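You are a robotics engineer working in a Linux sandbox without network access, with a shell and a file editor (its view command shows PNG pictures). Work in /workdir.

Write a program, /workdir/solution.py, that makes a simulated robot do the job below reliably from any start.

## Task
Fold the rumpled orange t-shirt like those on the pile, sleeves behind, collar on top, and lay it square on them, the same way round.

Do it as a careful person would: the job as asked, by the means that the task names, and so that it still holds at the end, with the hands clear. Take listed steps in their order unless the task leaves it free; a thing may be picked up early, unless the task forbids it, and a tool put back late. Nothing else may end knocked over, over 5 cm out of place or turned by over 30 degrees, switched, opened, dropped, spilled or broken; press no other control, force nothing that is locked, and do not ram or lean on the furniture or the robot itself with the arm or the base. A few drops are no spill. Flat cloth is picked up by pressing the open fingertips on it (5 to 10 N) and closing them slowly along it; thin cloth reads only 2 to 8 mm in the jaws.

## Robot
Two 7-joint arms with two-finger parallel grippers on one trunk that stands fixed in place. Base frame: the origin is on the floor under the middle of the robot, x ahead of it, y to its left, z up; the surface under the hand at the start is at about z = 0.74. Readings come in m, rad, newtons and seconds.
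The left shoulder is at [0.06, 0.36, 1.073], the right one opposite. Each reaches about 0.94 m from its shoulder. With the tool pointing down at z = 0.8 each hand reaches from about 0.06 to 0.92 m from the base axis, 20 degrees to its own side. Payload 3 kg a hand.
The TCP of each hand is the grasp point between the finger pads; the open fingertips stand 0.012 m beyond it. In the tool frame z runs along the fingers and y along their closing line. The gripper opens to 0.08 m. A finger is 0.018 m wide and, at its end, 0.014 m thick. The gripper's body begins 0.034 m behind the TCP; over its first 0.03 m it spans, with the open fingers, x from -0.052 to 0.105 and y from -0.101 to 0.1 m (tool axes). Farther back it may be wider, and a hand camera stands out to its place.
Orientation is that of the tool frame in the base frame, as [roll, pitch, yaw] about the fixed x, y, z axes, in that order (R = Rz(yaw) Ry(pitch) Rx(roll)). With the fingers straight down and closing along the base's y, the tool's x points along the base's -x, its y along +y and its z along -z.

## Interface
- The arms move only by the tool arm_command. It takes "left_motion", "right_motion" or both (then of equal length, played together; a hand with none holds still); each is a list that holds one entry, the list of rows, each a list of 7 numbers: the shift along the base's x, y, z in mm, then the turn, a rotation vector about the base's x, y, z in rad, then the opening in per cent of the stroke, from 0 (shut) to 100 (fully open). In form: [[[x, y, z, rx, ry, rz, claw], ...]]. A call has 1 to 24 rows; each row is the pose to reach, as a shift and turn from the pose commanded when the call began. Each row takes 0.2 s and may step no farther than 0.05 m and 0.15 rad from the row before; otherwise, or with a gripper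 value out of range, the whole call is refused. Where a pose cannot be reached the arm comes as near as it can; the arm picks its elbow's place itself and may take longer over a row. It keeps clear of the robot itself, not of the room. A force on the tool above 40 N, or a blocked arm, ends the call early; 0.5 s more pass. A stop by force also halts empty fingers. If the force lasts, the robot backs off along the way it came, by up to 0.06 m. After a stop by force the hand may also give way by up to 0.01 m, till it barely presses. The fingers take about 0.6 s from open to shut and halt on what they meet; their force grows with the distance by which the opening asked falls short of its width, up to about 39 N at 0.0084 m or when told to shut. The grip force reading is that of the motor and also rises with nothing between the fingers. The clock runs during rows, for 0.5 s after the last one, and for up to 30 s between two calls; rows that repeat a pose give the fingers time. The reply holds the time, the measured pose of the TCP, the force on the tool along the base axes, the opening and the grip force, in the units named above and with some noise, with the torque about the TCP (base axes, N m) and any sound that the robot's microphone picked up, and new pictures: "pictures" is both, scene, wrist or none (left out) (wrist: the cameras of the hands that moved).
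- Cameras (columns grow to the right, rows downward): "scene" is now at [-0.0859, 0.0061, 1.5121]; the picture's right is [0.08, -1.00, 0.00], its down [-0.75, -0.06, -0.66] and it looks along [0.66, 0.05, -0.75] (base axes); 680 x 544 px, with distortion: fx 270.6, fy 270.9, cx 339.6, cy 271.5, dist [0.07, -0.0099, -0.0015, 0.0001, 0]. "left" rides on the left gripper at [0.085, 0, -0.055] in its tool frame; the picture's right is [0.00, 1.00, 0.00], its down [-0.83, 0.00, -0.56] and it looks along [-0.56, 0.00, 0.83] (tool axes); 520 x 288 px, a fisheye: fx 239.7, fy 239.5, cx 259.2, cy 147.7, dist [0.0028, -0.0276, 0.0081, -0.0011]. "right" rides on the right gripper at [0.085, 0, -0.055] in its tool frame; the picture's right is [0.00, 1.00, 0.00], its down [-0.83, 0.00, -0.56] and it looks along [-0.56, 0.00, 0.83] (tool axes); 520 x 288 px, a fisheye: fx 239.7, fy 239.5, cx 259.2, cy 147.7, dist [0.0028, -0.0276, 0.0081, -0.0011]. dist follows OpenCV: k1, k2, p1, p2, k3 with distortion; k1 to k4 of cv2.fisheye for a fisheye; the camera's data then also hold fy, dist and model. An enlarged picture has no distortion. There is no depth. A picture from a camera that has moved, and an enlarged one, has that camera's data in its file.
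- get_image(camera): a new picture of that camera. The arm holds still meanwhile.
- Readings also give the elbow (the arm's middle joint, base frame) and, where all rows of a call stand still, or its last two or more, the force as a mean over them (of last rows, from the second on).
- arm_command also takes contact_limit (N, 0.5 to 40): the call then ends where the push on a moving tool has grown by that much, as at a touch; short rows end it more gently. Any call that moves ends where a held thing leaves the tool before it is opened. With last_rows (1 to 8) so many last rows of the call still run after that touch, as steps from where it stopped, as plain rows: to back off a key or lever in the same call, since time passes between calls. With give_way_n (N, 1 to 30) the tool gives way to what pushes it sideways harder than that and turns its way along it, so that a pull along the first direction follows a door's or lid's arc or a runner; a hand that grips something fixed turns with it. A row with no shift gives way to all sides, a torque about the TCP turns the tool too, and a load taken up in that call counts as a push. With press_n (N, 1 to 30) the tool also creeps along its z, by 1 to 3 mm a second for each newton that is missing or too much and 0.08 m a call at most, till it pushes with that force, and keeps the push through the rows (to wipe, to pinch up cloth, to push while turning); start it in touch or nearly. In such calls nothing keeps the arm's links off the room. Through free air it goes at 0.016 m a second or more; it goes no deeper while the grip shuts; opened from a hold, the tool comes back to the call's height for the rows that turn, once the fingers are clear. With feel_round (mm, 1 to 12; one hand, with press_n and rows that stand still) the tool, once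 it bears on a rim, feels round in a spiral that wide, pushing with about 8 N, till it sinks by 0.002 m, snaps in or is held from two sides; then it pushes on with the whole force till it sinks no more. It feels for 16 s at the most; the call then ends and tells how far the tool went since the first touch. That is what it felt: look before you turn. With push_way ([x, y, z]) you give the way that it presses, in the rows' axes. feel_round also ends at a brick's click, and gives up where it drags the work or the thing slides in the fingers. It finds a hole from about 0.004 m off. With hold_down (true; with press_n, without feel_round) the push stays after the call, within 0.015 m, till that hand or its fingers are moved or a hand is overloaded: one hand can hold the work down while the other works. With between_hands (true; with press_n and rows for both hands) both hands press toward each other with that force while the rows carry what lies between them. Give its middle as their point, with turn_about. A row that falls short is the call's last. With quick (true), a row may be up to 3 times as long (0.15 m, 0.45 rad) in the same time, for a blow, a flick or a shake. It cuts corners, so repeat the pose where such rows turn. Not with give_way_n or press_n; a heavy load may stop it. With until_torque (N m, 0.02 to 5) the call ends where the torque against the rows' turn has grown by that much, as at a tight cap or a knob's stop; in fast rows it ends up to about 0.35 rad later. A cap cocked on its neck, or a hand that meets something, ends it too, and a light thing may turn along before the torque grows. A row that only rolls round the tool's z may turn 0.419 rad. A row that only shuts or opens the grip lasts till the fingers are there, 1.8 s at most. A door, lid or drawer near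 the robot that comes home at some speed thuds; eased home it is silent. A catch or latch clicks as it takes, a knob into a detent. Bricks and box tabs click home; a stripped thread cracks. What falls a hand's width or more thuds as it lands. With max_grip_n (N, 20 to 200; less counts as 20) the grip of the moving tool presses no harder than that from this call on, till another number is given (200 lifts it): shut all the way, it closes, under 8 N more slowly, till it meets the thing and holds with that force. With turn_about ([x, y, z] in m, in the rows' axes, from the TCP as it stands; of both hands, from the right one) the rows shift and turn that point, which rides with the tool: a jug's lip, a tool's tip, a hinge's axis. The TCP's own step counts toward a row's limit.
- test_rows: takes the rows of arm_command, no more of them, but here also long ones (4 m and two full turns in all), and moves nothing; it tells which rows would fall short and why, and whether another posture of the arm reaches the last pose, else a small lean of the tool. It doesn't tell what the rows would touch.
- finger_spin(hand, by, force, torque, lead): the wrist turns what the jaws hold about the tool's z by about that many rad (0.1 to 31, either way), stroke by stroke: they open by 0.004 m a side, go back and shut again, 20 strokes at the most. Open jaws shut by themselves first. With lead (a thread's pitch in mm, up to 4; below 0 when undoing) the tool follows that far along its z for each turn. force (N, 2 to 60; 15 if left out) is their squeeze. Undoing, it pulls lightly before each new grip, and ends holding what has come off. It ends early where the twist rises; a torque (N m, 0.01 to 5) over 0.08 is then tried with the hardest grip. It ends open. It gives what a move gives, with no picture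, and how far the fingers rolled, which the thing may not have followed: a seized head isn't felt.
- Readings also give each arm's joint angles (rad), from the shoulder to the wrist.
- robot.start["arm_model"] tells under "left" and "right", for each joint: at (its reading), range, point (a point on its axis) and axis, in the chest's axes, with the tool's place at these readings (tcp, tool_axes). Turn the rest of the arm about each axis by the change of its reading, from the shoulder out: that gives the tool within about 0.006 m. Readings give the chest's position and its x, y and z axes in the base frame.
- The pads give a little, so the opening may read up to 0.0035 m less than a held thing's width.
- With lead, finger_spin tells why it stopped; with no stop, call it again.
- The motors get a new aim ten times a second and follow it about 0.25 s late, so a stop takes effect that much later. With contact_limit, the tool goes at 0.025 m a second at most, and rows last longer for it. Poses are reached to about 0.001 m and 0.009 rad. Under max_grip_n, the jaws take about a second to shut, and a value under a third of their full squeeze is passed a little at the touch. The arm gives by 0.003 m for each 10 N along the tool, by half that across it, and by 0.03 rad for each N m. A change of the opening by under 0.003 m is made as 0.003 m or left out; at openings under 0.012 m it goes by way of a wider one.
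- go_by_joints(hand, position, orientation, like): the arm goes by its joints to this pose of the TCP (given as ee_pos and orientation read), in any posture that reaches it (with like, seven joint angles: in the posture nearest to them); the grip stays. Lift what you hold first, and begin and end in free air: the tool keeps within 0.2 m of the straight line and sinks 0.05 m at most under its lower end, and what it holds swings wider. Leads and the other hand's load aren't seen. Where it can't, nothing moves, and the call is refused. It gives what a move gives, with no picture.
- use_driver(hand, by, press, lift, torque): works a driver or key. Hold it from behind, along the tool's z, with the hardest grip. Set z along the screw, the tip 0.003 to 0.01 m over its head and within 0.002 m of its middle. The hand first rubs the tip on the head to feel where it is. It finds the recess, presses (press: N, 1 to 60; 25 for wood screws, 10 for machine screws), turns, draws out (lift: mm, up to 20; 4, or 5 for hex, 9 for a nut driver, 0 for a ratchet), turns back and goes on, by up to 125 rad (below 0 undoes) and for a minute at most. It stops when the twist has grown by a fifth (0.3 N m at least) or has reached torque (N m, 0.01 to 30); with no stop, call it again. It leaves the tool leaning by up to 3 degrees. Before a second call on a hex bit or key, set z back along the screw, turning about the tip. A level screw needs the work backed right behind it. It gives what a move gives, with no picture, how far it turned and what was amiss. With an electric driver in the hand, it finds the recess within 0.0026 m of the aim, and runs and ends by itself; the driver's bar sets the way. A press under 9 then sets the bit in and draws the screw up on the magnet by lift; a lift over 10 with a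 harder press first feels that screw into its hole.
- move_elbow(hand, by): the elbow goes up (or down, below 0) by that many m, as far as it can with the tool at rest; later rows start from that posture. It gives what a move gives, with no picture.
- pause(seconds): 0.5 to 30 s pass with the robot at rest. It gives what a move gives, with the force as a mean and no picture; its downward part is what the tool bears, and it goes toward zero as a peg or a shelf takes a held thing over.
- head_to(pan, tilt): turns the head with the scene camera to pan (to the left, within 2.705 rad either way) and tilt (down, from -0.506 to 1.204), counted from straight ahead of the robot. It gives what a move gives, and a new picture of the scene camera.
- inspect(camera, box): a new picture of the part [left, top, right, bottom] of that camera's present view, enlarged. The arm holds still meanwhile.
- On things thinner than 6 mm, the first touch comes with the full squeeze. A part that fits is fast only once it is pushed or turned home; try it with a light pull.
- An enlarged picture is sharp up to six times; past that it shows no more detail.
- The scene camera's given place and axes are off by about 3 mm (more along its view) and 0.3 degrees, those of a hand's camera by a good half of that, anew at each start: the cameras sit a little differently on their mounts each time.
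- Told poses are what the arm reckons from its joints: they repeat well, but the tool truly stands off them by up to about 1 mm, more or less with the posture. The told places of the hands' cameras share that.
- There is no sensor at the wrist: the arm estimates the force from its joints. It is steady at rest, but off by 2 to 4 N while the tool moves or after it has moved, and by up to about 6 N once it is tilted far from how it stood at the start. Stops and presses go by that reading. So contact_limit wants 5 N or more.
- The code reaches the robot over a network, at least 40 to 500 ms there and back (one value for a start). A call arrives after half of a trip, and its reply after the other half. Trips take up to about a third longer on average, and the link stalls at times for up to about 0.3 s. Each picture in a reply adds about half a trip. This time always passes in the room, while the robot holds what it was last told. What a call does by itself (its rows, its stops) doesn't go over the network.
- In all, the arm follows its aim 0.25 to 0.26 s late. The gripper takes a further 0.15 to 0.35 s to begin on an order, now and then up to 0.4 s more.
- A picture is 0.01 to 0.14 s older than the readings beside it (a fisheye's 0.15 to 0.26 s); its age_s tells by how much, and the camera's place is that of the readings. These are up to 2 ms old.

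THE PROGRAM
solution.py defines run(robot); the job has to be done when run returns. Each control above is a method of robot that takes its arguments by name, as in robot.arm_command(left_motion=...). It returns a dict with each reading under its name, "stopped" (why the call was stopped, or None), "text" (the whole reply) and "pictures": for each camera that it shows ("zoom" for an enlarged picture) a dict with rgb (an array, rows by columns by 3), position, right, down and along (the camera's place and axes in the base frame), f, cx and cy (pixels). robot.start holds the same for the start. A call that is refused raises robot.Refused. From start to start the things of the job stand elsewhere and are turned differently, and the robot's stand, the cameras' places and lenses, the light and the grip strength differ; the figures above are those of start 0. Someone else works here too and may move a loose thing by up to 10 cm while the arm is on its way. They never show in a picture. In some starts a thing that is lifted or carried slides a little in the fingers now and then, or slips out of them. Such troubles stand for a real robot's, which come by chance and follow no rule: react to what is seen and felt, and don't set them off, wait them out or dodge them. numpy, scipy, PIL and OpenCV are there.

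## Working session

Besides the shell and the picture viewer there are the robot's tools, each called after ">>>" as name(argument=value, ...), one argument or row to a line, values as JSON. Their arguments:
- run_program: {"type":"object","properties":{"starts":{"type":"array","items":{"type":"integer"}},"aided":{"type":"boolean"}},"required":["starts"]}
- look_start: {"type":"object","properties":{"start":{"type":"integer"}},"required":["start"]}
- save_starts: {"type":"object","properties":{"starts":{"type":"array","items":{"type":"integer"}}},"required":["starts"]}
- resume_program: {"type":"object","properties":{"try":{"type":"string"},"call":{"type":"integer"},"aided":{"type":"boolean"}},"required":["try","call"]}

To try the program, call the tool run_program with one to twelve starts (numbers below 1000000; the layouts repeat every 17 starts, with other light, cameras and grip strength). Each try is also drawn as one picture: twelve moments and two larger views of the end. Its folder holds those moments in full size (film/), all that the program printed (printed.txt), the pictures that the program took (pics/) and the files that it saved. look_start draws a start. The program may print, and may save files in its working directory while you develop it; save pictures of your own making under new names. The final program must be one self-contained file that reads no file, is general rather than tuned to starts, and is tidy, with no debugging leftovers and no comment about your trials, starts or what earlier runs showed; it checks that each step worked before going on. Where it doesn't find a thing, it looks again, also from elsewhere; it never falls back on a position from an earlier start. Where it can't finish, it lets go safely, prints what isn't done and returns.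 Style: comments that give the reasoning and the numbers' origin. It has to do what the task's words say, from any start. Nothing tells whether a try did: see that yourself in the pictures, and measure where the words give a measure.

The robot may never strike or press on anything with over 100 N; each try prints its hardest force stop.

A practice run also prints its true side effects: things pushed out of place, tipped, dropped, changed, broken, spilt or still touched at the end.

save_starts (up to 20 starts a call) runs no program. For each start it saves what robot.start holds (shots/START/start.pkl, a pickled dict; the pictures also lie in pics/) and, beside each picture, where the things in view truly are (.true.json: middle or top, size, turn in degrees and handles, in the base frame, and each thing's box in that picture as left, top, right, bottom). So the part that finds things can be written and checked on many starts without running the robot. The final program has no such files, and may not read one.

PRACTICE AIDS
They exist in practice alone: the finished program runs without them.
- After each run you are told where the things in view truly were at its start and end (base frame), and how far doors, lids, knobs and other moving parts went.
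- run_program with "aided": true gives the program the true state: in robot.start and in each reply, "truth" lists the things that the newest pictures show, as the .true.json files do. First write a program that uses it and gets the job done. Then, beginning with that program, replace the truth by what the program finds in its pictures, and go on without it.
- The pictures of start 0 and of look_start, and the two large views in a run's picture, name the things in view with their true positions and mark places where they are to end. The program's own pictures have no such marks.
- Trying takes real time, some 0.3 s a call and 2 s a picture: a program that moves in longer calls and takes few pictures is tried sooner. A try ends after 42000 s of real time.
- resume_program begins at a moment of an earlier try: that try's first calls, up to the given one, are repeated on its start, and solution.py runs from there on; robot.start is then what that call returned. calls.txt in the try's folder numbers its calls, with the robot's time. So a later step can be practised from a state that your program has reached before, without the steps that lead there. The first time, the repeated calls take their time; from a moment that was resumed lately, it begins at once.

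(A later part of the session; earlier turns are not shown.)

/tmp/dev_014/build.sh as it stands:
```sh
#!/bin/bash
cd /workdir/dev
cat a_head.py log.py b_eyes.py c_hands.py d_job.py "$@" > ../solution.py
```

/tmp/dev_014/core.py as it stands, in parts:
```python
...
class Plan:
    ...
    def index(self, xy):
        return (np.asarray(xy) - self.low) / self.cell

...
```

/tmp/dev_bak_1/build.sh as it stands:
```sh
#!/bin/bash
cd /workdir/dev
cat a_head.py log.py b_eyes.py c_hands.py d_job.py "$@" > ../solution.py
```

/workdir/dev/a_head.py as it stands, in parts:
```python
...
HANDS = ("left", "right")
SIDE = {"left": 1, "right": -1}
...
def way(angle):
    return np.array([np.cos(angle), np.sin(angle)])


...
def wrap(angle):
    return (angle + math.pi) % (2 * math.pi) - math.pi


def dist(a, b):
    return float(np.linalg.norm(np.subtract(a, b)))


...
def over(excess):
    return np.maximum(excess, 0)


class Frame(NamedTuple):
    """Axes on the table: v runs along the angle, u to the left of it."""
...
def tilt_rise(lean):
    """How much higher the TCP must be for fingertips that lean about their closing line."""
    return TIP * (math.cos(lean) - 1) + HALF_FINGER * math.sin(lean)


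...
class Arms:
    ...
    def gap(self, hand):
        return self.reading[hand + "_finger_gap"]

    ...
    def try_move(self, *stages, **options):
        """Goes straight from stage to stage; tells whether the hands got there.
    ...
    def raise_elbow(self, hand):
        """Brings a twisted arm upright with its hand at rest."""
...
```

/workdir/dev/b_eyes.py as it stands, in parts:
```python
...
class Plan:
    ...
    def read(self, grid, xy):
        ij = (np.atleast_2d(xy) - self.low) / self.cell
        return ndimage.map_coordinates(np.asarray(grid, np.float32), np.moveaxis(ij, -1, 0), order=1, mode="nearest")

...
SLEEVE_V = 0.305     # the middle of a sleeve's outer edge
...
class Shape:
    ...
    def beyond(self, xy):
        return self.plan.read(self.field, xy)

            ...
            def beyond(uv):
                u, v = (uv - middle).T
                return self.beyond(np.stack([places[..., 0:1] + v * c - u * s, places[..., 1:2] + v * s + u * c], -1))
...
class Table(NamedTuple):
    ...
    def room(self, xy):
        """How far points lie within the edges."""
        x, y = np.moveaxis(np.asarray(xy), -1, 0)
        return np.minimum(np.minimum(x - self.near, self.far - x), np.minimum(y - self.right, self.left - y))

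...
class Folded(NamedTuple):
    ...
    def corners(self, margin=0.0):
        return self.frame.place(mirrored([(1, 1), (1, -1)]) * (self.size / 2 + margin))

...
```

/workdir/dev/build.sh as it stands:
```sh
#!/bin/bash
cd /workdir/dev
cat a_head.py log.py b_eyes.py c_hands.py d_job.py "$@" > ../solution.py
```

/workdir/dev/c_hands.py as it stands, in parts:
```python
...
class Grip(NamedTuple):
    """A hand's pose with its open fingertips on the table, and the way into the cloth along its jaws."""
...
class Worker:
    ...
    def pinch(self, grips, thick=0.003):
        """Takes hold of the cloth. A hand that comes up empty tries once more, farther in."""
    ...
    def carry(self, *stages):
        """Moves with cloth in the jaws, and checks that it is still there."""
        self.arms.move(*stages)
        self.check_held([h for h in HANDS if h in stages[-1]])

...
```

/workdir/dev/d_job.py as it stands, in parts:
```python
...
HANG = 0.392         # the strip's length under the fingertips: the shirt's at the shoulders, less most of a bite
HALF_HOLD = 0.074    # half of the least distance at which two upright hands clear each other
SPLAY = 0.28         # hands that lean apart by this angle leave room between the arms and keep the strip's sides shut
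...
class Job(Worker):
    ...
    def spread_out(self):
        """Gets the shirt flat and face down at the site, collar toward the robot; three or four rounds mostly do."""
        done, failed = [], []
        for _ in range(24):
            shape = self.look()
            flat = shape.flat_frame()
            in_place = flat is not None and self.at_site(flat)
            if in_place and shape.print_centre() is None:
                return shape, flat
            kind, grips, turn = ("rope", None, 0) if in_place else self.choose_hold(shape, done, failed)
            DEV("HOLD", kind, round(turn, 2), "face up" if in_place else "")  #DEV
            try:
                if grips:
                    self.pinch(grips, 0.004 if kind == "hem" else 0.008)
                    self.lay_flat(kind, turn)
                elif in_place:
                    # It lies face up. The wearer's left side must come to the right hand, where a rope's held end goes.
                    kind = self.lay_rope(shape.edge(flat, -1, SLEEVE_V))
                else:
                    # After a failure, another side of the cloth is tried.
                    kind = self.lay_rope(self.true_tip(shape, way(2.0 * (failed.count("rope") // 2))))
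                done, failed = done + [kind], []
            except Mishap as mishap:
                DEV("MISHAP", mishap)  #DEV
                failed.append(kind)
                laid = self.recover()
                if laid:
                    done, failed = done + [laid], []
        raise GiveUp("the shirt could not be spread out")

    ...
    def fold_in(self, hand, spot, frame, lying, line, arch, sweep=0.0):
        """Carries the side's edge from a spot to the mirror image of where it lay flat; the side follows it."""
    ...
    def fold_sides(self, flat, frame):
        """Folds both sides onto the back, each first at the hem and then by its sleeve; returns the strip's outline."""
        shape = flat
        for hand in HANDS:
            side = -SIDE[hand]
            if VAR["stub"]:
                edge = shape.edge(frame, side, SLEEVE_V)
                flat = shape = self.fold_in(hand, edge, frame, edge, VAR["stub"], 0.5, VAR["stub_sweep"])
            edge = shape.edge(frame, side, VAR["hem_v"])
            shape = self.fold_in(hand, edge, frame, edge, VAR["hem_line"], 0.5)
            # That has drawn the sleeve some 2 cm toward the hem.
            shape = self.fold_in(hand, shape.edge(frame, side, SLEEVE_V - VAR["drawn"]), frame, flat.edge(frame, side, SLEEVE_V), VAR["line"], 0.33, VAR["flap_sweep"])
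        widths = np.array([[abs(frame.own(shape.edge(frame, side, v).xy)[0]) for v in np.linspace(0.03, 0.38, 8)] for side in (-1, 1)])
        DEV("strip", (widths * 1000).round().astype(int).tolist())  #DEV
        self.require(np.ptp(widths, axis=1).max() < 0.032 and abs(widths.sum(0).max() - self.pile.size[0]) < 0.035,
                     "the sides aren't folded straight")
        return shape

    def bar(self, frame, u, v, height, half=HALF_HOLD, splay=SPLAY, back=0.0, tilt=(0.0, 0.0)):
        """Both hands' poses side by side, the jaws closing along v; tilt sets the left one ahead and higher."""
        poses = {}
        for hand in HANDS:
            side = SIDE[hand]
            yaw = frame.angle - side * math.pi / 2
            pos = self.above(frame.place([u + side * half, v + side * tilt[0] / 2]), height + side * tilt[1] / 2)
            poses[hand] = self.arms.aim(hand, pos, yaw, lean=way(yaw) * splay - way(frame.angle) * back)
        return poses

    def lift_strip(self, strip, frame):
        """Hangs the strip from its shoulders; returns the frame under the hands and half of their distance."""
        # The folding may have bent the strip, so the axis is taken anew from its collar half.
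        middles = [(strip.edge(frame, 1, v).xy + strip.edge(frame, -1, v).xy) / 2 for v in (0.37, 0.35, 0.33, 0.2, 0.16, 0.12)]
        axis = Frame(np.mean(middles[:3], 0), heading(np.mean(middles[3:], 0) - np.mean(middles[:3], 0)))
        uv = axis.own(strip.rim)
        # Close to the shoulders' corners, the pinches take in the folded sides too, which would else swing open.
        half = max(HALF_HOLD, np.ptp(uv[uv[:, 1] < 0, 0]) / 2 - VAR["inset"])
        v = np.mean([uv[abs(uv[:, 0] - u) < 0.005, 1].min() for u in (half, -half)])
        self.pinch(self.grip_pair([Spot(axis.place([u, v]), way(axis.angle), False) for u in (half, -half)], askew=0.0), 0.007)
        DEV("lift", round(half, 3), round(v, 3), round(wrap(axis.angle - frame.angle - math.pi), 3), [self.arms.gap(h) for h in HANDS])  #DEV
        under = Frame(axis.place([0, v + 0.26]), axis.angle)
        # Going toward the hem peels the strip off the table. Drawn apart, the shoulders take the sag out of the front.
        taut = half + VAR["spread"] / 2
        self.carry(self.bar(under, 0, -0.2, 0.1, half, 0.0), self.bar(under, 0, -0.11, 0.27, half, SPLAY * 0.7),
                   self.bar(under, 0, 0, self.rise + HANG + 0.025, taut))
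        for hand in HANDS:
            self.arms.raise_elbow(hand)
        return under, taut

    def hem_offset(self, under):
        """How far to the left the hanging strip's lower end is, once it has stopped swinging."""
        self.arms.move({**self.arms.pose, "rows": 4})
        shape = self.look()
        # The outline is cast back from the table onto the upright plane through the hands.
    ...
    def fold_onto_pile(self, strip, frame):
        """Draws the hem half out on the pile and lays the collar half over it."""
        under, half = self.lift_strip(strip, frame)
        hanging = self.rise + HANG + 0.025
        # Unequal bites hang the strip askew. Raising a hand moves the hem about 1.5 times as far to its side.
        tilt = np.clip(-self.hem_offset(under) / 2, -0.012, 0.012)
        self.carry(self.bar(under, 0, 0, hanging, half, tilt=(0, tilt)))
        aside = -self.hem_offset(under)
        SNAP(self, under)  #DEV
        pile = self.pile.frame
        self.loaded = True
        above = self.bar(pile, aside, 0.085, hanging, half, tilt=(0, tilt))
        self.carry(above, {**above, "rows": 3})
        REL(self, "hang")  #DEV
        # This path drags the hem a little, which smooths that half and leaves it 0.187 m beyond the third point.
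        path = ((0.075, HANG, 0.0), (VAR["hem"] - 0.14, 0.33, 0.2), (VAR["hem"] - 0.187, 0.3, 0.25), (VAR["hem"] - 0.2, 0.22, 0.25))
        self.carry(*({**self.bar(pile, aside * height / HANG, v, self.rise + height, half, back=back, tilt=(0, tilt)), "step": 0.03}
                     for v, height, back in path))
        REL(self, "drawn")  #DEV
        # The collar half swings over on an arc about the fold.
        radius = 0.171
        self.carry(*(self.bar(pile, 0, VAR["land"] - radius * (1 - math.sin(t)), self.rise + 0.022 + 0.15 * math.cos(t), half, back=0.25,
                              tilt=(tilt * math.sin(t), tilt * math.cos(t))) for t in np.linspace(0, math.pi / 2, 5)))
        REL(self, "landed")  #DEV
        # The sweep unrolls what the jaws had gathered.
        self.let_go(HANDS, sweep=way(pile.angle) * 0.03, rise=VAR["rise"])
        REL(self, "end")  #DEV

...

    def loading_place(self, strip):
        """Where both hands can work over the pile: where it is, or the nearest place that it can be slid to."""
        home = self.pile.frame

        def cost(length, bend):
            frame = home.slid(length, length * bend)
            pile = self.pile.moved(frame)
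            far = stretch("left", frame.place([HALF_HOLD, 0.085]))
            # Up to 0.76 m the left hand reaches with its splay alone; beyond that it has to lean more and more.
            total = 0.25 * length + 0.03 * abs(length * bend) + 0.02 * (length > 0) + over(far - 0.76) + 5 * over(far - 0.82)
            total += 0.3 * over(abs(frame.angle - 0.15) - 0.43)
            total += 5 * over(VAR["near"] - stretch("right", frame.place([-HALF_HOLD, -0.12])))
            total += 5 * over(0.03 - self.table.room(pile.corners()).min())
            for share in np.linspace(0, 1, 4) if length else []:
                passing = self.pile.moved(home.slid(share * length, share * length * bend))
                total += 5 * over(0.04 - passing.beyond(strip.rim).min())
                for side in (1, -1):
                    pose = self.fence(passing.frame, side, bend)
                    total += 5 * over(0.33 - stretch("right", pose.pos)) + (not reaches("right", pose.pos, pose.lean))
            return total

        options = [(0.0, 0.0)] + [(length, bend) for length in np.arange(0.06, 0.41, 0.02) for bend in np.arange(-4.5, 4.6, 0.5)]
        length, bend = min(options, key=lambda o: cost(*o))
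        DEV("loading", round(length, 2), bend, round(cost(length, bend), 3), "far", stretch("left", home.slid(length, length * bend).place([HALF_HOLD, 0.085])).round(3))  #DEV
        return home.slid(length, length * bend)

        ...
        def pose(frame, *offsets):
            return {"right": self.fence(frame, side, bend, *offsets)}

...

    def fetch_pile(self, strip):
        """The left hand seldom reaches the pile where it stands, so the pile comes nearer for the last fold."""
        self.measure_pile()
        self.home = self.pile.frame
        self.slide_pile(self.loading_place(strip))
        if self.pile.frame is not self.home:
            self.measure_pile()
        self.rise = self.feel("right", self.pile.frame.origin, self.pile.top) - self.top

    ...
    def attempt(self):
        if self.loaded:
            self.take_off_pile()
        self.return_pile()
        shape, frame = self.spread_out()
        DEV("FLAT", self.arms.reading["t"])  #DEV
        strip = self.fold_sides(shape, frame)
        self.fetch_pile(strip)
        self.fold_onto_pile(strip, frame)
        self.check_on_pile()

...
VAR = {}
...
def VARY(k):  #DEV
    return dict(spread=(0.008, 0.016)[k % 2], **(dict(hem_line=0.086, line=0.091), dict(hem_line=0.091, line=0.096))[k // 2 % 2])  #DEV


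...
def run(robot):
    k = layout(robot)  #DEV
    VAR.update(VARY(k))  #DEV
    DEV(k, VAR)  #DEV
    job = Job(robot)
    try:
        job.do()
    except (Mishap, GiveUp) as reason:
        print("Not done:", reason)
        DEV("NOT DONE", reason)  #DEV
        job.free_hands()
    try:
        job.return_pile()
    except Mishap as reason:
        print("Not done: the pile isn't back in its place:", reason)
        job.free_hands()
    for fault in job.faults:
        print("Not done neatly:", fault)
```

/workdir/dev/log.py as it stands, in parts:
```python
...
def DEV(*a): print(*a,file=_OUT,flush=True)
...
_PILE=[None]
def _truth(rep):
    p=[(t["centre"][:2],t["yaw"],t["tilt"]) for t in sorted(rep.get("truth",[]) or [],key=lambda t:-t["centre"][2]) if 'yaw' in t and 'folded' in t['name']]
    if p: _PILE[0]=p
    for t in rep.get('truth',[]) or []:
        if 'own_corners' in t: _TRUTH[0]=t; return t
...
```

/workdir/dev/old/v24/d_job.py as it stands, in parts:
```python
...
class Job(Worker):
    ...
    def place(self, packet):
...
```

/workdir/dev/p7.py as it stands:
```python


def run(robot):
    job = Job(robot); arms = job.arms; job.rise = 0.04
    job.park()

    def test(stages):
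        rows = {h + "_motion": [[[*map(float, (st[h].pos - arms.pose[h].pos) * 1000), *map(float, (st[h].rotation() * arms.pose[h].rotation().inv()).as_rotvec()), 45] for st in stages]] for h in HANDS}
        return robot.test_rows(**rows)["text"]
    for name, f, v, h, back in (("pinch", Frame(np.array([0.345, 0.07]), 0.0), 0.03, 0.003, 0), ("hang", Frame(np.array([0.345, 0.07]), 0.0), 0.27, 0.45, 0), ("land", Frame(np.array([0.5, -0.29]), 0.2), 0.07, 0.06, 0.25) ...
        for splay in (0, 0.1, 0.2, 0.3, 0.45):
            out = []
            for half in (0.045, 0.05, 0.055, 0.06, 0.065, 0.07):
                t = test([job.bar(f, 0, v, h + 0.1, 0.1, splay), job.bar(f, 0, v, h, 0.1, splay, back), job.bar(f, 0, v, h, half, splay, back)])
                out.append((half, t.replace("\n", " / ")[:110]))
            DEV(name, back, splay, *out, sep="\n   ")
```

```bash
cd /workdir; tr '\n' ' ' < runs/032_start1/full.txt | sed 's/\(pinch\|hang\|land\)/\n\1/g' | sed 's/  */ /g' | cut -c1-700
```

```text
[8s t=4.1] 7 rows | l [0.5499, 0.3807, 1.1] err=1 yaw=-0.50 lean=0.00 F=[-0.8, 0.4, 0.2] gap=0.036 g=0.0 q=[0.1, -0.2, -0.1, 2.2, -0.0, 1.1, -0.5] | r [0.5512, -0.3789, 1.0997] err=2 yaw=0.50 lean=0.00 F=[0.9, 1.3, 0.4] gap=0.036 g=0.0 q=[0.1, -0.2, -0.1, 2.2, -0.0, 1.1, -0.5] T [[0.387, 0.038, 0.742], [0.478, 0.054, 0.742], [0.509, 0.081, 0.741], [0.326, 0.065, 0.741]] [0.447, 0.194, 0.742] 0.21 0.813 
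```

```bash
cd /workdir; sed -i 's/DEV(name, back, splay, \*out, sep=.*/DEV(name, back, splay, *out)/' dev/p7.py; dev/build.sh p7.py
```

```text
(no output)
```

>>> run_program(
  starts=[1],
  aided=true,
)

```text
start 1: the program ran to its end; ended at 11 s after 122 calls; force stops 0; side effects: none; picture: runs/033_start1/film.png
truly, at the start (base frame, m): orange t-shirt middle [0.414, 0.098, 0.768], its own corners (two of the hem, then the upper outer ends) [[0.387, 0.038, 0.742], [0.478, 0.054, 0.742], [0.509, 0.081, 0.741], [0.326, 0.065, 0.741]], the middle of its top edge [0.447, 0.194, 0.742], 21% lying open; folded orange t-shirt middle [0.411, -0.374, 0.771], turned -57.0 degrees; folded orange t-shirt middle [0.406, -0.375, 0.75], turned -59.0 degrees
truly, at the end (base frame, m): orange t-shirt middle [0.414, 0.098, 0.768], its own corners (two of the hem, then the upper outer ends) [[0.387, 0.038, 0.742], [0.478, 0.054, 0.742], [0.509, 0.081, 0.741], [0.326, 0.065, 0.741]], the middle of its top edge [0.447, 0.194, 0.742], 21% lying open; folded orange t-shirt middle [0.411, -0.374, 0.771], turned -57.0 degrees; folded orange t-shirt middle [0.406, -0.375, 0.75], turned -59.0 degrees
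```

```bash
cd /workdir; cut -c1-620 runs/033_start1/full.txt
```

```text
[8s t=3.5] 7 rows   | l [0.5503, 0.3802, 1.0998] err=0 yaw=-0.50 lean=0.00 F=[-1.0, 0.4, 0.5] gap=0.036 g=0.0 q=[0.1, -0.2, -0.1, 2.2, -0.0, 1.1, -0.5] | r [0.5501, -0.38, 1.0999] err=0 yaw=0.50 lean=0.00 F=[1.1, 1.6, 0.4] gap=0.036 g=0.0 q=[0.1, -0.2, -0.1, 2.2, -0.0, 1.1, -0.5]
      T [[0.387, 0.038, 0.742], [0.478, 0.054, 0.742], [0.509, 0.081, 0.741], [0.326, 0.065, 0.741]] [0.447, 0.194, 0.742] 0.21 0.813
pinch 0 0 (0.045, 'every row is in reach') (0.05, 'every row is in reach') (0.055, 'every row is in reach') (0.06, 'every row is in reach') (0.065, 'every row is in reach') (0.07, 'every row is in reach')
pinch 0 0.1 (0.045, 'every row is in reach') (0.05, 'every row is in reach') (0.055, 'every row is in reach') (0.06, 'every row is in reach') (0.065, 'every row is in reach') (0.07, 'every row is in reach')
pinch 0 0.2 (0.045, 'every row is in reach') (0.05, 'every row is in reach') (0.055, 'every row is in reach') (0.06, 'every row is in reach') (0.065, 'every row is in reach') (0.07, 'every row is in reach')
pinch 0 0.3 (0.045, 'every row is in reach') (0.05, 'every row is in reach') (0.055, 'every row is in reach') (0.06, 'every row is in reach') (0.065, 'every row is in reach') (0.07, 'every row is in reach')
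pinch 0 0.45 (0.045, 'every row is in reach') (0.05, 'every row is in reach') (0.055, 'every row is in reach') (0.06, 'every row is in reach') (0.065, 'every row is in reach') (0.07, 'every row is in reach')
hang 0 0 (0.045, 'every row is in reach') (0.05, 'every row is in reach') (0.055, 'every row is in reach') (0.06, 'every row is in reach') (0.065, 'every row is in reach') (0.07, 'every row is in reach')
hang 0 0.1 (0.045, 'every row is in reach') (0.05, 'every row is in reach') (0.055, 'every row is in reach') (0.06, 'every row is in reach') (0.065, 'every row is in reach') (0.07, 'every row is in reach')
hang 0 0.2 (0.045, 'every row is in reach') (0.05, 'every row is in reach') (0.055, 'every row is in reach') (0.06, 'every row is in reach') (0.065, 'every row is in reach') (0.07, 'every row is in reach')
hang 0 0.3 (0.045, 'every row is in reach') (0.05, 'every row is in reach') (0.055, 'every row is in reach') (0.06, 'every row is in reach') (0.065, 'every row is in reach') (0.07, 'every row is in reach')
hang 0 0.45 (0.045, 'every row is in reach') (0.05, 'every row is in reach') (0.055, 'every row is in reach') (0.06, 'every row is in reach') (0.065, 'every row is in reach') (0.07, 'every row is in reach')
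land 0.25 0 (0.045, 'left hand would fall short: row 3 (row 3: the arm would meet the other arm; short by 0.038 m and 0.087 rad; an') (0.05, 'left hand would fall short: row 3 (row 3: the arm would meet the other arm; short by 0.034 m and 0.087 rad; an') (0.055, 'left hand would fall short: row 3 (row 3: the arm would meet the other arm; short by 0.032 m and 0.07 rad; ano') (0.06, 'left hand would fall short: row 3 (row 3: the arm would meet the other arm; short by 0.025 m and 0.052 rad; an') (0.065, 'left hand would fall short: row 3 (row 3: the arm would meet the other arm; short by 0.024 m and 0.035 rad; an') 
land 0.25 0.1 (0.045, 'left hand would fall short: row 3 (row 3: the arm would meet the other arm; short by 0.025 m and 0.017 rad; an') (0.05, 'left hand would fall short: row 3 (row 3: the arm would meet the other arm; short by 0.011 m and 0.0 rad; anot') (0.055, 'left hand would fall short: row 3 (row 3: the arm would meet the other arm; short by 0.016 m and 0.0 rad; anot') (0.06, 'every row is in reach') (0.065, 'left hand would fall short: row 3 (row 3: the arm would meet the other arm; short by 0.007 m and 0.0 rad; anot') (0.07, 'every row is in reach')
land 0.25 0.2 (0.045, 'every row is in reach') (0.05, 'left hand would fall short: row 3 (row 3: the arm would meet the other arm; short by 0.006 m and 0.0 rad; anot') (0.055, 'every row is in reach') (0.06, 'every row is in reach') (0.065, 'every row is in reach') (0.07, 'every row is in reach')
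land 0.25 0.3 (0.045, 'every row is in reach') (0.05, 'every row is in reach') (0.055, 'every row is in reach') (0.06, 'every row is in reach') (0.065, 'every row is in reach') (0.07, 'every row is in reach')
land 0.25 0.45 (0.045, 'every row is in reach') (0.05, 'every row is in reach') (0.055, 'every row is in reach') (0.06, 'every row is in reach') (0.065, 'every row is in reach') (0.07, 'every row is in reach')
land 0.55 0 (0.045, 'left hand would fall short: row 3 (row 3: the arm would meet the other arm; short by 0.02 m and 0.07 rad; anot') (0.05, 'left hand would fall short: row 3 (row 3: the arm would meet the other arm; short by 0.023 m and 0.087 rad; an') (0.055, 'left hand would fall short: row 3 (row 3: the arm would meet the other arm; short by 0.02 m and 0.07 rad; anot') (0.06, 'every row is in reach') (0.065, 'every row is in reach') (0.07, 'every row is in reach')
land 0.55 0.1 (0.045, 'every row is in reach') (0.05, 'every row is in reach') (0.055, 'every row is in reach') (0.06, 'every row is in reach') (0.065, 'every row is in reach') (0.07, 'every row is in reach')
land 0.55 0.2 (0.045, 'every row is in reach') (0.05, 'every row is in reach') (0.055, 'every row is in reach') (0.06, 'every row is in reach') (0.065, 'every row is in reach') (0.07, 'every row is in reach')
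land 0.55 0.3 (0.045, 'every row is in reach') (0.05, 'every row is in reach') (0.055, 'every row is in reach') (0.06, 'every row is in reach') (0.065, 'every row is in reach') (0.07, 'every row is in reach')
land 0.55 0.45 (0.045, 'every row is in reach') (0.05, 'every row is in reach') (0.055, 'every row is in reach') (0.06, 'every row is in reach') (0.065, 'every row is in reach') (0.07, 'every row is in reach')
```

```bash
cd /workdir; python3 - <<'E'
p='dev/d_job.py'; s=open(p).read()
# undo the stub variant
s=s.replace('''            if VAR["stub"]:
                edge = shape.edge(frame, side, SLEEVE_V)
                flat = shape = self.fold_in(hand, edge, frame, edge, VAR["stub"], 0.5, VAR["stub_sweep"])
''','')
s=s.replace('for _ in range(24):','for _ in range(VAR["rounds"]):')
s=s.replace('''half=HALF_HOLD, splay=SPLAY, back=0.0''','''half=HALF_HOLD, splay=None, back=0.0''')
s=s.replace('''        poses = {}
        for hand in HANDS:
            side = SIDE[hand]
            yaw = frame.angle''','''        poses = {}
        splay = VAR["splay"] if splay is None else splay
        for hand in HANDS:
            side = SIDE[hand]
            yaw = frame.angle''')
old=s[s.index('        half = max(HALF_HOLD, np.ptp'):s.index('        for hand in HANDS:\n            self.arms.raise_elbow(hand)\n        return under')]
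new='''        half = max(HALF_HOLD, np.ptp(uv[uv[:, 1] < 0, 0]) / 2 - VAR["inset"])
        lean = VAR["pin_lean"]
        if lean:
            for half in VAR["pin"] + np.arange(0, 0.02, 0.004):
                high = self.bar(axis, 0, -0.05, 0.13, half, lean)
                if self.arms.try_move(high) and max(dist(high[h].pos, self.arms.pose[h].pos) for h in HANDS) < 0.004:
                    break
        v = np.mean([uv[abs(uv[:, 0] - u) < 0.005, 1].min() for u in (half, -half)]) + VAR["deep"]
        poses = self.bar(axis, 0, v + 0.016, tilt_rise(lean), half, lean)
        self.pinch({h: Grip(p._replace(claw=45), way(axis.angle), 0) for h, p in poses.items()}, 0.007)
        DEV("lift", round(half, 3), round(v, 3), round(np.ptp(uv[uv[:, 1] < 0, 0]), 3), round(wrap(axis.angle - frame.angle - math.pi), 3), [self.arms.gap(h) for h in HANDS])  #DEV
        under = Frame(axis.place([0, v + 0.26]), axis.angle)
        # Going toward the hem peels the strip off the table. Drawn apart, the shoulders take the sag out of the front.
        taut = half + VAR["spread"] / 2
        self.carry(self.bar(under, 0, -0.2, 0.1, half, lean), self.bar(under, 0, -0.11, 0.27, half, 0.3 * lean + 0.7 * VAR["splay"]),
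                   self.bar(under, 0, 0, self.rise + HANG + 0.025, taut))
'''
s=s.replace(old,new)
s=s.replace('''0.15 * math.cos(t), half, back=0.25,''','''0.15 * math.cos(t),
                              half - VAR["narrow"] / 2 * (0.1 < t < 1.5), back=0.25 + (VAR["back"] - 0.25) * math.sin(t),''')
s=s.replace('''    return dict(spread=(0.008, 0.016)[k % 2], **(dict(hem_line=0.086, line=0.091), dict(hem_line=0.091, line=0.096))[k // 2 % 2])  #DEV''',
'''    A = dict(pin=0.062, pin_lean=0.28, deep=0.005, splay=0.28, spread=0.010, land=0.068)  #DEV
    B = dict(A, splay=0.5, spread=0.016)  #DEV
    C = dict(spread=0.02, narrow=0.02)  #DEV
    D = dict(spread=0.024, splay=0.42)  #DEV
    order = [0, 1, 2, 3, 4, 5, 7, 8, 9, 11, 12, 15]; i = order.index(k)  #DEV
    return dict((A, B, C, D)[i % 4], back=(0.45, 0.25, 0.45)[i // 4], rounds=5)  #DEV''')
import re
s=re.sub(r'VAR.update\(stub=0.*','VAR.update(rounds=24, flap_sweep=0.0, attempts=1, hem_v=0.045, hem_line=0.089, line=0.093, drawn=0.022, inset=0.022, spread=0.018, splay=0.28, pin_lean=0, pin=0, deep=0, narrow=0, back=0.25, hem=0.087, land=0.07, rise=0.02, near=0.29, wrist=1)  #DEV',s)
s=s.replace("    DEV(k, VAR)  #DEV","    DEV('VAR', k, VARY(k))  #DEV")
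open(p,'w').write(s)
p='dev/log.py'; s=open(p).read()
s=s[:s.index('LAY={')]+'''PILES={0:(.529,-.428,32),1:(.411,-.374,33),2:(.582,-.482,-30),3:(.452,-.391,-14),4:(.706,-.412,16),5:(.585,-.509,-23),6:(.465,-.196,-9),7:(.615,-.278,-33),8:(.568,-.41,-5),9:(.461,-.435,-9),10:(.588,-.36,-23),11:(.639,-.433,6),12:(.525,-.298,-3),13:(.496,-.285,12),14:(.458,-.356,-25),15:(.497,-.406,-19),16:(.411,-.428,-31)}
NEAR={0:.285,1:.19,2:.28,3:.235,4:.44,5:.24,6:.24,7:.285,8:.24,9:.29,10:.29,11:.39,12:.29,13:.24,14:.24,15:.24,16:.19}
def layout(robot):
    _truth(robot.start)
    return min(PILES,key=lambda k:dist(PILES[k][:2],_PILE[0][0][0])) if _PILE[0] else -1
'''
open(p,'w').write(s)
E
dev/build.sh; cd dev; timeout 500 python3 fake2.py 0 1 2 3 2>&1 | tail -50; grep -h "^VAR\|^lift\|NOT DONE" /tmp/fk/full[0-3].txt | cut -c1-200
```

```text
===== 0
  stage rope 44.3
  stage diag 65.3
  stage nohem 87.7
  stage flat 108.6
  stage hem1 122.7
  stage side1 137.0
  stage hem2 151.7
  stage side2 166.6
  slid Frame(origin=array([ 0.47961358, -0.34909887]), angle=0.5586743382093502)
  stage placed 225.5
  slid Frame(origin=array([ 0.52496691, -0.4216755 ]), angle=0.5586743382093502)
===== 1
  stage rope 43.1
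  stage diag 64.3
  stage nohem 86.5
  stage flat 107.0
  stage hem1 121.1
  stage side1 135.4
  stage hem2 149.9
  stage side2 165.2
  stage placed 211.1
===== 2
  stage rope 44.3
  stage diag 65.1
  stage nohem 87.3
  stage flat 108.2
  stage hem1 122.3
  stage side1 136.6
  stage hem2 151.1
  stage side2 166.0
  slid Frame(origin=array([ 0.60758051, -0.24365629]), angle=0.5572414517256217)
  stage placed 223.8
  slid Frame(origin=array([ 0.61057948, -0.49042574]), angle=-0.5227585482743784)
===== 3
  stage rope 43.5
  stage diag 64.5
  stage nohem 86.9
  stage flat 107.8
  stage hem1 121.7
  stage side1 136.0
  stage hem2 150.9
  stage side2 166.2
  slid Frame(origin=array([ 0.48670026, -0.31518438]), angle=0.11500635710174123)
  stage placed 223.0
  slid Frame(origin=array([ 0.48058866, -0.39103783]), angle=-0.2449936428982582)
VAR 0 {'pin': 0.062, 'pin_lean': 0.28, 'deep': 0.005, 'splay': 0.28, 'spread': 0.01, 'land': 0.068, 'back': 0.45, 'rounds': 5}
lift 0.062 -0.07 0.183 0.0 [0.004, 0.004]
VAR 1 {'pin': 0.062, 'pin_lean': 0.28, 'deep': 0.005, 'splay': 0.5, 'spread': 0.016, 'land': 0.068, 'back': 0.45, 'rounds': 5}
lift 0.062 -0.07 0.184 0.001 [0.004, 0.004]
VAR 2 {'spread': 0.02, 'narrow': 0.02, 'back': 0.45, 'rounds': 5}
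lift 0.074 -0.068 0.183 0.0 [0.004, 0.004]
VAR 3 {'spread': 0.024, 'splay': 0.42, 'back': 0.45, 'rounds': 5}
lift 0.074 -0.068 0.183 -0.0 [0.004, 0.004]
```

```bash
cd /workdir; python3 - <<'E'
p='dev/d_job.py'; s=open(p).read()
s=s.replace("def loading_place(self, strip):","def loading_place(self, strip, lying):")
s=s.replace('''            total += 5 * over(0.03 - self.table.room(pile.corners()).min())
''','''            total += 5 * over(0.03 - self.table.room(pile.corners()).min())
            if VAR["pin_lean"]:
                total += 5 * over(0.015 - pile.beyond(lying.place([(0.17, v) for v in (0.31, 0.36, 0.41, 0.46, 0.51)])).min())
''')
s=s.replace("def fetch_pile(self, strip):","def fetch_pile(self, strip, frame):").replace("self.loading_place(strip))","self.loading_place(strip, frame))").replace("self.fetch_pile(strip)","self.fetch_pile(strip, frame)")
open(p,'w').write(s)
E
dev/build.sh; cd dev; timeout 500 python3 fake2.py 0 4 5 9 11 2>&1 | grep -v stage; grep -h "^VAR\|^loading\|NOT DONE" /tmp/fk/full{0,4,5,9,11}.txt | cut -c1-200
```

```text
===== 0
  slid Frame(origin=array([ 0.47961358, -0.34909887]), angle=0.5586743382093502)
  slid Frame(origin=array([ 0.52496691, -0.4216755 ]), angle=0.5586743382093502)
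===== 4
  slid Frame(origin=array([ 0.66370892, -0.28386108]), angle=0.5604635530877236)
  slid Frame(origin=array([ 0.71695543, -0.40181261]), angle=0.2804635530877242)
===== 5
  slid Frame(origin=array([ 0.59320256, -0.27073637]), angle=0.5592523128548379)
  slid Frame(origin=array([ 0.61157737, -0.51282082]), angle=-0.4007476871451616)
===== 9
  slid Frame(origin=array([ 0.48356382, -0.33633737]), angle=0.2424776167892846)
  slid Frame(origin=array([ 0.48715906, -0.43175381]), angle=-0.15752238321071532)
===== 11
  slid Frame(origin=array([ 0.59858034, -0.26181617]), angle=0.5554475221441724)
  slid Frame(origin=array([ 0.65451891, -0.42439685]), angle=0.10544752214417219)
VAR 0 {'pin': 0.062, 'pin_lean': 0.28, 'deep': 0.005, 'splay': 0.28, 'spread': 0.01, 'land': 0.068, 'back': 0.45, 'rounds': 5}
loading 0.1 0.0 0.045 far 0.746
VAR 4 {'pin': 0.062, 'pin_lean': 0.28, 'deep': 0.005, 'splay': 0.28, 'spread': 0.01, 'land': 0.068, 'back': 0.25, 'rounds': 5}
loading 0.14 2.0 0.132 far 0.821
VAR 5 {'pin': 0.062, 'pin_lean': 0.28, 'deep': 0.005, 'splay': 0.5, 'spread': 0.016, 'land': 0.068, 'back': 0.25, 'rounds': 5}
loading 0.24 4.0 0.109 far 0.757
VAR 9 {'pin': 0.062, 'pin_lean': 0.28, 'deep': 0.005, 'splay': 0.28, 'spread': 0.01, 'land': 0.068, 'back': 0.45, 'rounds': 5}
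loading 0.1 4.0 0.057 far 0.76
VAR 11 {'pin': 0.062, 'pin_lean': 0.28, 'deep': 0.005, 'splay': 0.5, 'spread': 0.016, 'land': 0.068, 'back': 0.45, 'rounds': 5}
loading 0.18 2.5 0.079 far 0.758
```

>>> run_program(
  starts=[17,35,36,20,21,22,41,42,26,28,46,49],
  aided=true,
)

```text
start 17: the program ran to its end; ended at 278 s after 132 calls; force stops 0; side effects: none; picture: runs/034_start17/film.png
truly, at the start (base frame, m): orange t-shirt middle [0.578, -0.022, 0.768], its own corners (two of the hem, then the upper outer ends) [[0.558, -0.084, 0.742], [0.646, -0.058, 0.742], [0.674, -0.029, 0.741], [0.494, -0.064, 0.741]], the middle of its top edge [0.601, 0.077, 0.742], 20% lying open; folded orange t-shirt middle [0.529, -0.428, 0.771], turned -58.0 degrees; folded orange t-shirt middle [0.525, -0.43, 0.75], turned -61.0 degrees
truly, at the end (base frame, m): orange t-shirt middle [0.503, 0.131, 0.757], its own corners (two of the hem, then the upper outer ends) [[0.462, 0.308, 0.745], [0.588, 0.328, 0.742], [0.472, 0.082, 0.741], [0.526, 0.123, 0.781]], the middle of its top edge [0.471, -0.056, 0.742], 40% lying open; folded orange t-shirt middle [0.524, -0.43, 0.771], turned -61.0 degrees; folded orange t-shirt middle [0.521, -0.434, 0.75], turned -62.0 degrees
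Not done: a hand fell short of its place

start 35: the program ran to its end; ended at 239 s after 120 calls; force stops 0; side effects: none; picture: runs/034_start35/film.png
truly, at the start (base frame, m): orange t-shirt middle [0.414, 0.098, 0.768], its own corners (two of the hem, then the upper outer ends) [[0.387, 0.038, 0.742], [0.478, 0.054, 0.742], [0.509, 0.081, 0.741], [0.326, 0.065, 0.741]], the middle of its top edge [0.447, 0.194, 0.742], 21% lying open; folded orange t-shirt middle [0.411, -0.374, 0.771], turned -57.0 degrees; folded orange t-shirt middle [0.406, -0.375, 0.75], turned -59.0 degrees
truly, at the end (base frame, m): orange t-shirt middle [0.389, -0.387, 0.794], its own corners (two of the hem, then the upper outer ends) [[0.463, -0.335, 0.801], [0.549, -0.39, 0.788], [0.377, -0.442, 0.786], [0.375, -0.301, 0.801]], the middle of its top edge [0.449, -0.366, 0.807], 31% lying open; folded orange t-shirt middle [0.411, -0.374, 0.771], turned -57.0 degrees; folded orange t-shirt middle [0.406, -0.375, 0.75], turned -59.0 degrees
Not done neatly: the shirt doesn't lie square on the pile

start 36: the program ran to its end; ended at 160 s after 74 calls; force stops 0; side effects: none; picture: runs/034_start36/film.png
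truly, at the start (base frame, m): orange t-shirt middle [0.529, -0.112, 0.768], its own corners (two of the hem, then the upper outer ends) [[0.507, -0.173, 0.742], [0.596, -0.151, 0.742], [0.625, -0.123, 0.741], [0.444, -0.15, 0.741]], the middle of its top edge [0.557, -0.014, 0.742], 20% lying open; folded orange t-shirt middle [0.582, -0.482, 0.771], turned -120.0 degrees; folded orange t-shirt middle [0.58, -0.474, 0.75], turned -123.0 degrees
truly, at the end (base frame, m): orange t-shirt middle [0.51, 0.043, 0.756], its own corners (two of the hem, then the upper outer ends) [[0.418, 0.128, 0.767], [0.476, 0.236, 0.753], [0.53, 0.213, 0.747], [0.481, -0.19, 0.754]], the middle of its top edge [0.552, 0.007, 0.742], 35% lying open; folded orange t-shirt middle [0.582, -0.482, 0.771], turned -120.0 degrees; folded orange t-shirt middle [0.58, -0.474, 0.75], turned -123.0 degrees
Not done: the shirt could not be spread out

start 20: the program ran to its end; ended at 228 s after 118 calls; force stops 0; side effects: none; picture: runs/034_start20/film.png
truly, at the start (base frame, m): orange t-shirt middle [0.481, 0.085, 0.768], its own corners (two of the hem, then the upper outer ends) [[0.483, 0.02, 0.742], [0.558, 0.074, 0.742], [0.574, 0.111, 0.741], [0.416, 0.018, 0.741]], the middle of its top edge [0.47, 0.186, 0.742], 20% lying open; folded orange t-shirt middle [0.452, -0.391, 0.771], turned -104.0 degrees; folded orange t-shirt middle [0.45, -0.39, 0.75], turned -106.0 degrees
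truly, at the end (base frame, m): orange t-shirt middle [0.435, -0.387, 0.795], its own corners (two of the hem, then the upper outer ends) [[0.522, -0.398, 0.802], [0.528, -0.47, 0.797], [0.378, -0.482, 0.785], [0.477, -0.312, 0.793]], the middle of its top edge [0.533, -0.413, 0.799], 28% lying open; folded orange t-shirt middle [0.45, -0.392, 0.771], turned -105.0 degrees; folded orange t-shirt middle [0.447, -0.393, 0.75], turned -106.0 degrees

start 21: the program ran to its end; ended at 280 s after 125 calls; force stops 0; side effects: none; picture: runs/034_start21/film.png
truly, at the start (base frame, m): orange t-shirt middle [0.706, 0.048, 0.768], its own corners (two of the hem, then the upper outer ends) [[0.716, -0.017, 0.742], [0.784, 0.046, 0.742], [0.796, 0.085, 0.741], [0.65, -0.026, 0.741]], the middle of its top edge [0.683, 0.147, 0.742], 20% lying open; folded orange t-shirt middle [0.706, -0.412, 0.771], turned -74.0 degrees; folded orange t-shirt middle [0.704, -0.404, 0.75], turned -76.0 degrees
truly, at the end (base frame, m): orange t-shirt middle [0.694, -0.418, 0.798], its own corners (two of the hem, then the upper outer ends) [[0.782, -0.427, 0.792], [0.809, -0.428, 0.8], [0.711, -0.404, 0.805], [0.724, -0.346, 0.797]], the middle of its top edge [0.768, -0.421, 0.809], 25% lying open; folded orange t-shirt middle [0.705, -0.411, 0.771], turned -75.0 degrees; folded orange t-shirt middle [0.705, -0.406, 0.75], turned -77.0 degrees

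start 22: the program ran to its end; ended at 323 s after 130 calls; force stops 0; side effects: none; picture: runs/034_start22/film.png
truly, at the start (base frame, m): orange t-shirt middle [0.55, -0.072, 0.768], its own corners (two of the hem, then the upper outer ends) [[0.52, -0.131, 0.742], [0.611, -0.119, 0.742], [0.644, -0.095, 0.741], [0.461, -0.1, 0.741]], the middle of its top edge [0.589, 0.022, 0.742], 20% lying open; folded orange t-shirt middle [0.585, -0.509, 0.771], turned -113.0 degrees; folded orange t-shirt middle [0.583, -0.501, 0.75], turned -115.0 degrees
truly, at the end (base frame, m): orange t-shirt middle [0.492, 0.148, 0.756], its own corners (two of the hem, then the upper outer ends) [[0.501, 0.191, 0.742], [0.548, 0.39, 0.752], [0.466, 0.146, 0.741], [0.548, 0.006, 0.741]], the middle of its top edge [0.471, 0.049, 0.747], 43% lying open; folded orange t-shirt middle [0.586, -0.509, 0.771], turned -113.0 degrees; folded orange t-shirt middle [0.583, -0.506, 0.75], turned -114.0 degrees
Not done: a hand fell short of its place

start 41: the program ran to its end; ended at 234 s after 117 calls; force stops 0; side effects: none; picture: runs/034_start41/film.png
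truly, at the start (base frame, m): orange t-shirt middle [0.58, 0.14, 0.768], its own corners (two of the hem, then the upper outer ends) [[0.579, 0.075, 0.742], [0.656, 0.124, 0.742], [0.675, 0.16, 0.741], [0.512, 0.077, 0.741]], the middle of its top edge [0.576, 0.242, 0.742], 21% lying open; folded orange t-shirt middle [0.615, -0.278, 0.771], turned -123.0 degrees; folded orange t-shirt middle [0.614, -0.27, 0.75], turned -126.0 degrees
truly, at the end (base frame, m): orange t-shirt middle [0.616, -0.278, 0.795], its own corners (two of the hem, then the upper outer ends) [[0.699, -0.299, 0.793], [0.672, -0.338, 0.79], [0.637, -0.362, 0.79], [0.682, -0.199, 0.787]], the middle of its top edge [0.691, -0.347, 0.787], 27% lying open; folded orange t-shirt middle [0.615, -0.278, 0.771], turned -123.0 degrees; folded orange t-shirt middle [0.612, -0.273, 0.75], turned -125.0 degrees

start 42: the program ran to its end; ended at 288 s after 132 calls; force stops 0; side effects: none; picture: runs/034_start42/film.png
truly, at the start (base frame, m): orange t-shirt middle [0.527, 0.013, 0.768], its own corners (two of the hem, then the upper outer ends) [[0.511, -0.051, 0.742], [0.598, -0.02, 0.742], [0.624, 0.012, 0.741], [0.446, -0.034, 0.741]], the middle of its top edge [0.544, 0.113, 0.742], 20% lying open; folded orange t-shirt middle [0.568, -0.41, 0.771], turned -95.0 degrees; folded orange t-shirt middle [0.567, -0.411, 0.75], turned -98.0 degrees
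truly, at the end (base frame, m): orange t-shirt middle [0.56, -0.409, 0.794], its own corners (two of the hem, then the upper outer ends) [[0.644, -0.388, 0.789], [0.625, -0.429, 0.791], [0.602, -0.515, 0.785], [0.603, -0.345, 0.791]], the middle of its top edge [0.669, -0.418, 0.787], 28% lying open; folded orange t-shirt middle [0.567, -0.41, 0.771], turned -96.0 degrees; folded orange t-shirt middle [0.565, -0.414, 0.75], turned -97.0 degrees

start 26: the program ran to its end; ended at 251 s after 125 calls; force stops 0; side effects: none; picture: runs/034_start26/film.png
truly, at the start (base frame, m): orange t-shirt middle [0.537, 0.023, 0.768], its own corners (two of the hem, then the upper outer ends) [[0.498, -0.03, 0.742], [0.59, -0.033, 0.742], [0.626, -0.014, 0.741], [0.444, 0.01, 0.741]], the middle of its top edge [0.59, 0.11, 0.742], 20% lying open; folded orange t-shirt middle [0.461, -0.435, 0.771], turned -99.0 degrees; folded orange t-shirt middle [0.459, -0.437, 0.75], turned -102.0 degrees
truly, at the end (base frame, m): orange t-shirt middle [0.502, 0.14, 0.757], its own corners (two of the hem, then the upper outer ends) [[0.502, 0.176, 0.751], [0.519, 0.39, 0.742], [0.458, 0.177, 0.741], [0.562, -0.035, 0.751]], the middle of its top edge [0.465, 0.041, 0.742], 41% lying open; folded orange t-shirt middle [0.461, -0.436, 0.771], turned -100.0 degrees; folded orange t-shirt middle [0.459, -0.442, 0.75], turned -102.0 degrees
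Not done: a hand fell short of its place

start 28: the program ran to its end; ended at 236 s after 119 calls; force stops 0; side effects: none; picture: runs/034_start28/film.png
truly, at the start (base frame, m): orange t-shirt middle [0.589, -0.115, 0.768], its own corners (two of the hem, then the upper outer ends) [[0.582, -0.18, 0.742], [0.663, -0.137, 0.742], [0.685, -0.103, 0.741], [0.515, -0.171, 0.741]], the middle of its top edge [0.594, -0.013, 0.742], 20% lying open; folded orange t-shirt middle [0.639, -0.433, 0.771], turned -84.0 degrees; folded orange t-shirt middle [0.639, -0.426, 0.75], turned -86.0 degrees
truly, at the end (base frame, m): orange t-shirt middle [0.616, -0.435, 0.791], its own corners (two of the hem, then the upper outer ends) [[0.693, -0.377, 0.789], [0.737, -0.499, 0.79], [0.573, -0.5, 0.794], [0.669, -0.409, 0.786]], the middle of its top edge [0.693, -0.457, 0.799], 32% lying open; folded orange t-shirt middle [0.633, -0.436, 0.771], turned -85.0 degrees; folded orange t-shirt middle [0.634, -0.431, 0.75], turned -86.0 degrees
Not done neatly: the shirt doesn't lie square on the pile

start 46: the program ran to its end; ended at 219 s after 114 calls; force stops 0; side effects: none; picture: runs/034_start46/film.png
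truly, at the start (base frame, m): orange t-shirt middle [0.605, 0.096, 0.768], its own corners (two of the hem, then the upper outer ends) [[0.575, 0.038, 0.742], [0.666, 0.048, 0.742], [0.699, 0.073, 0.741], [0.516, 0.069, 0.741]], the middle of its top edge [0.645, 0.19, 0.742], 20% lying open; folded orange t-shirt middle [0.525, -0.298, 0.771], turned -93.0 degrees; folded orange t-shirt middle [0.523, -0.298, 0.75], turned -96.0 degrees
truly, at the end (base frame, m): orange t-shirt middle [0.516, -0.291, 0.796], its own corners (two of the hem, then the upper outer ends) [[0.601, -0.29, 0.799], [0.602, -0.328, 0.793], [0.526, -0.334, 0.799], [0.554, -0.222, 0.801]], the middle of its top edge [0.619, -0.305, 0.789], 26% lying open; folded orange t-shirt middle [0.523, -0.3, 0.771], turned -95.0 degrees; folded orange t-shirt middle [0.52, -0.302, 0.75], turned -96.0 degrees

start 49: the program ran to its end; ended at 252 s after 116 calls; force stops 1, the hardest at 40 N; side effects: none; picture: runs/034_start49/film.png
truly, at the start (base frame, m): orange t-shirt middle [0.516, 0.04, 0.768], its own corners (two of the hem, then the upper outer ends) [[0.519, -0.025, 0.742], [0.593, 0.029, 0.742], [0.609, 0.067, 0.741], [0.452, -0.028, 0.741]], the middle of its top edge [0.504, 0.141, 0.742], 20% lying open; folded orange t-shirt middle [0.497, -0.406, 0.771], turned -109.0 degrees; folded orange t-shirt middle [0.495, -0.4, 0.75], turned -111.0 degrees
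truly, at the end (base frame, m): orange t-shirt middle [0.481, -0.404, 0.793], its own corners (two of the hem, then the upper outer ends) [[0.565, -0.411, 0.792], [0.539, -0.535, 0.769], [0.452, -0.502, 0.779], [0.564, -0.343, 0.79]], the middle of its top edge [0.582, -0.444, 0.786], 32% lying open; folded orange t-shirt middle [0.494, -0.406, 0.771], turned -110.0 degrees; folded orange t-shirt middle [0.492, -0.403, 0.75], turned -111.0 degrees
```

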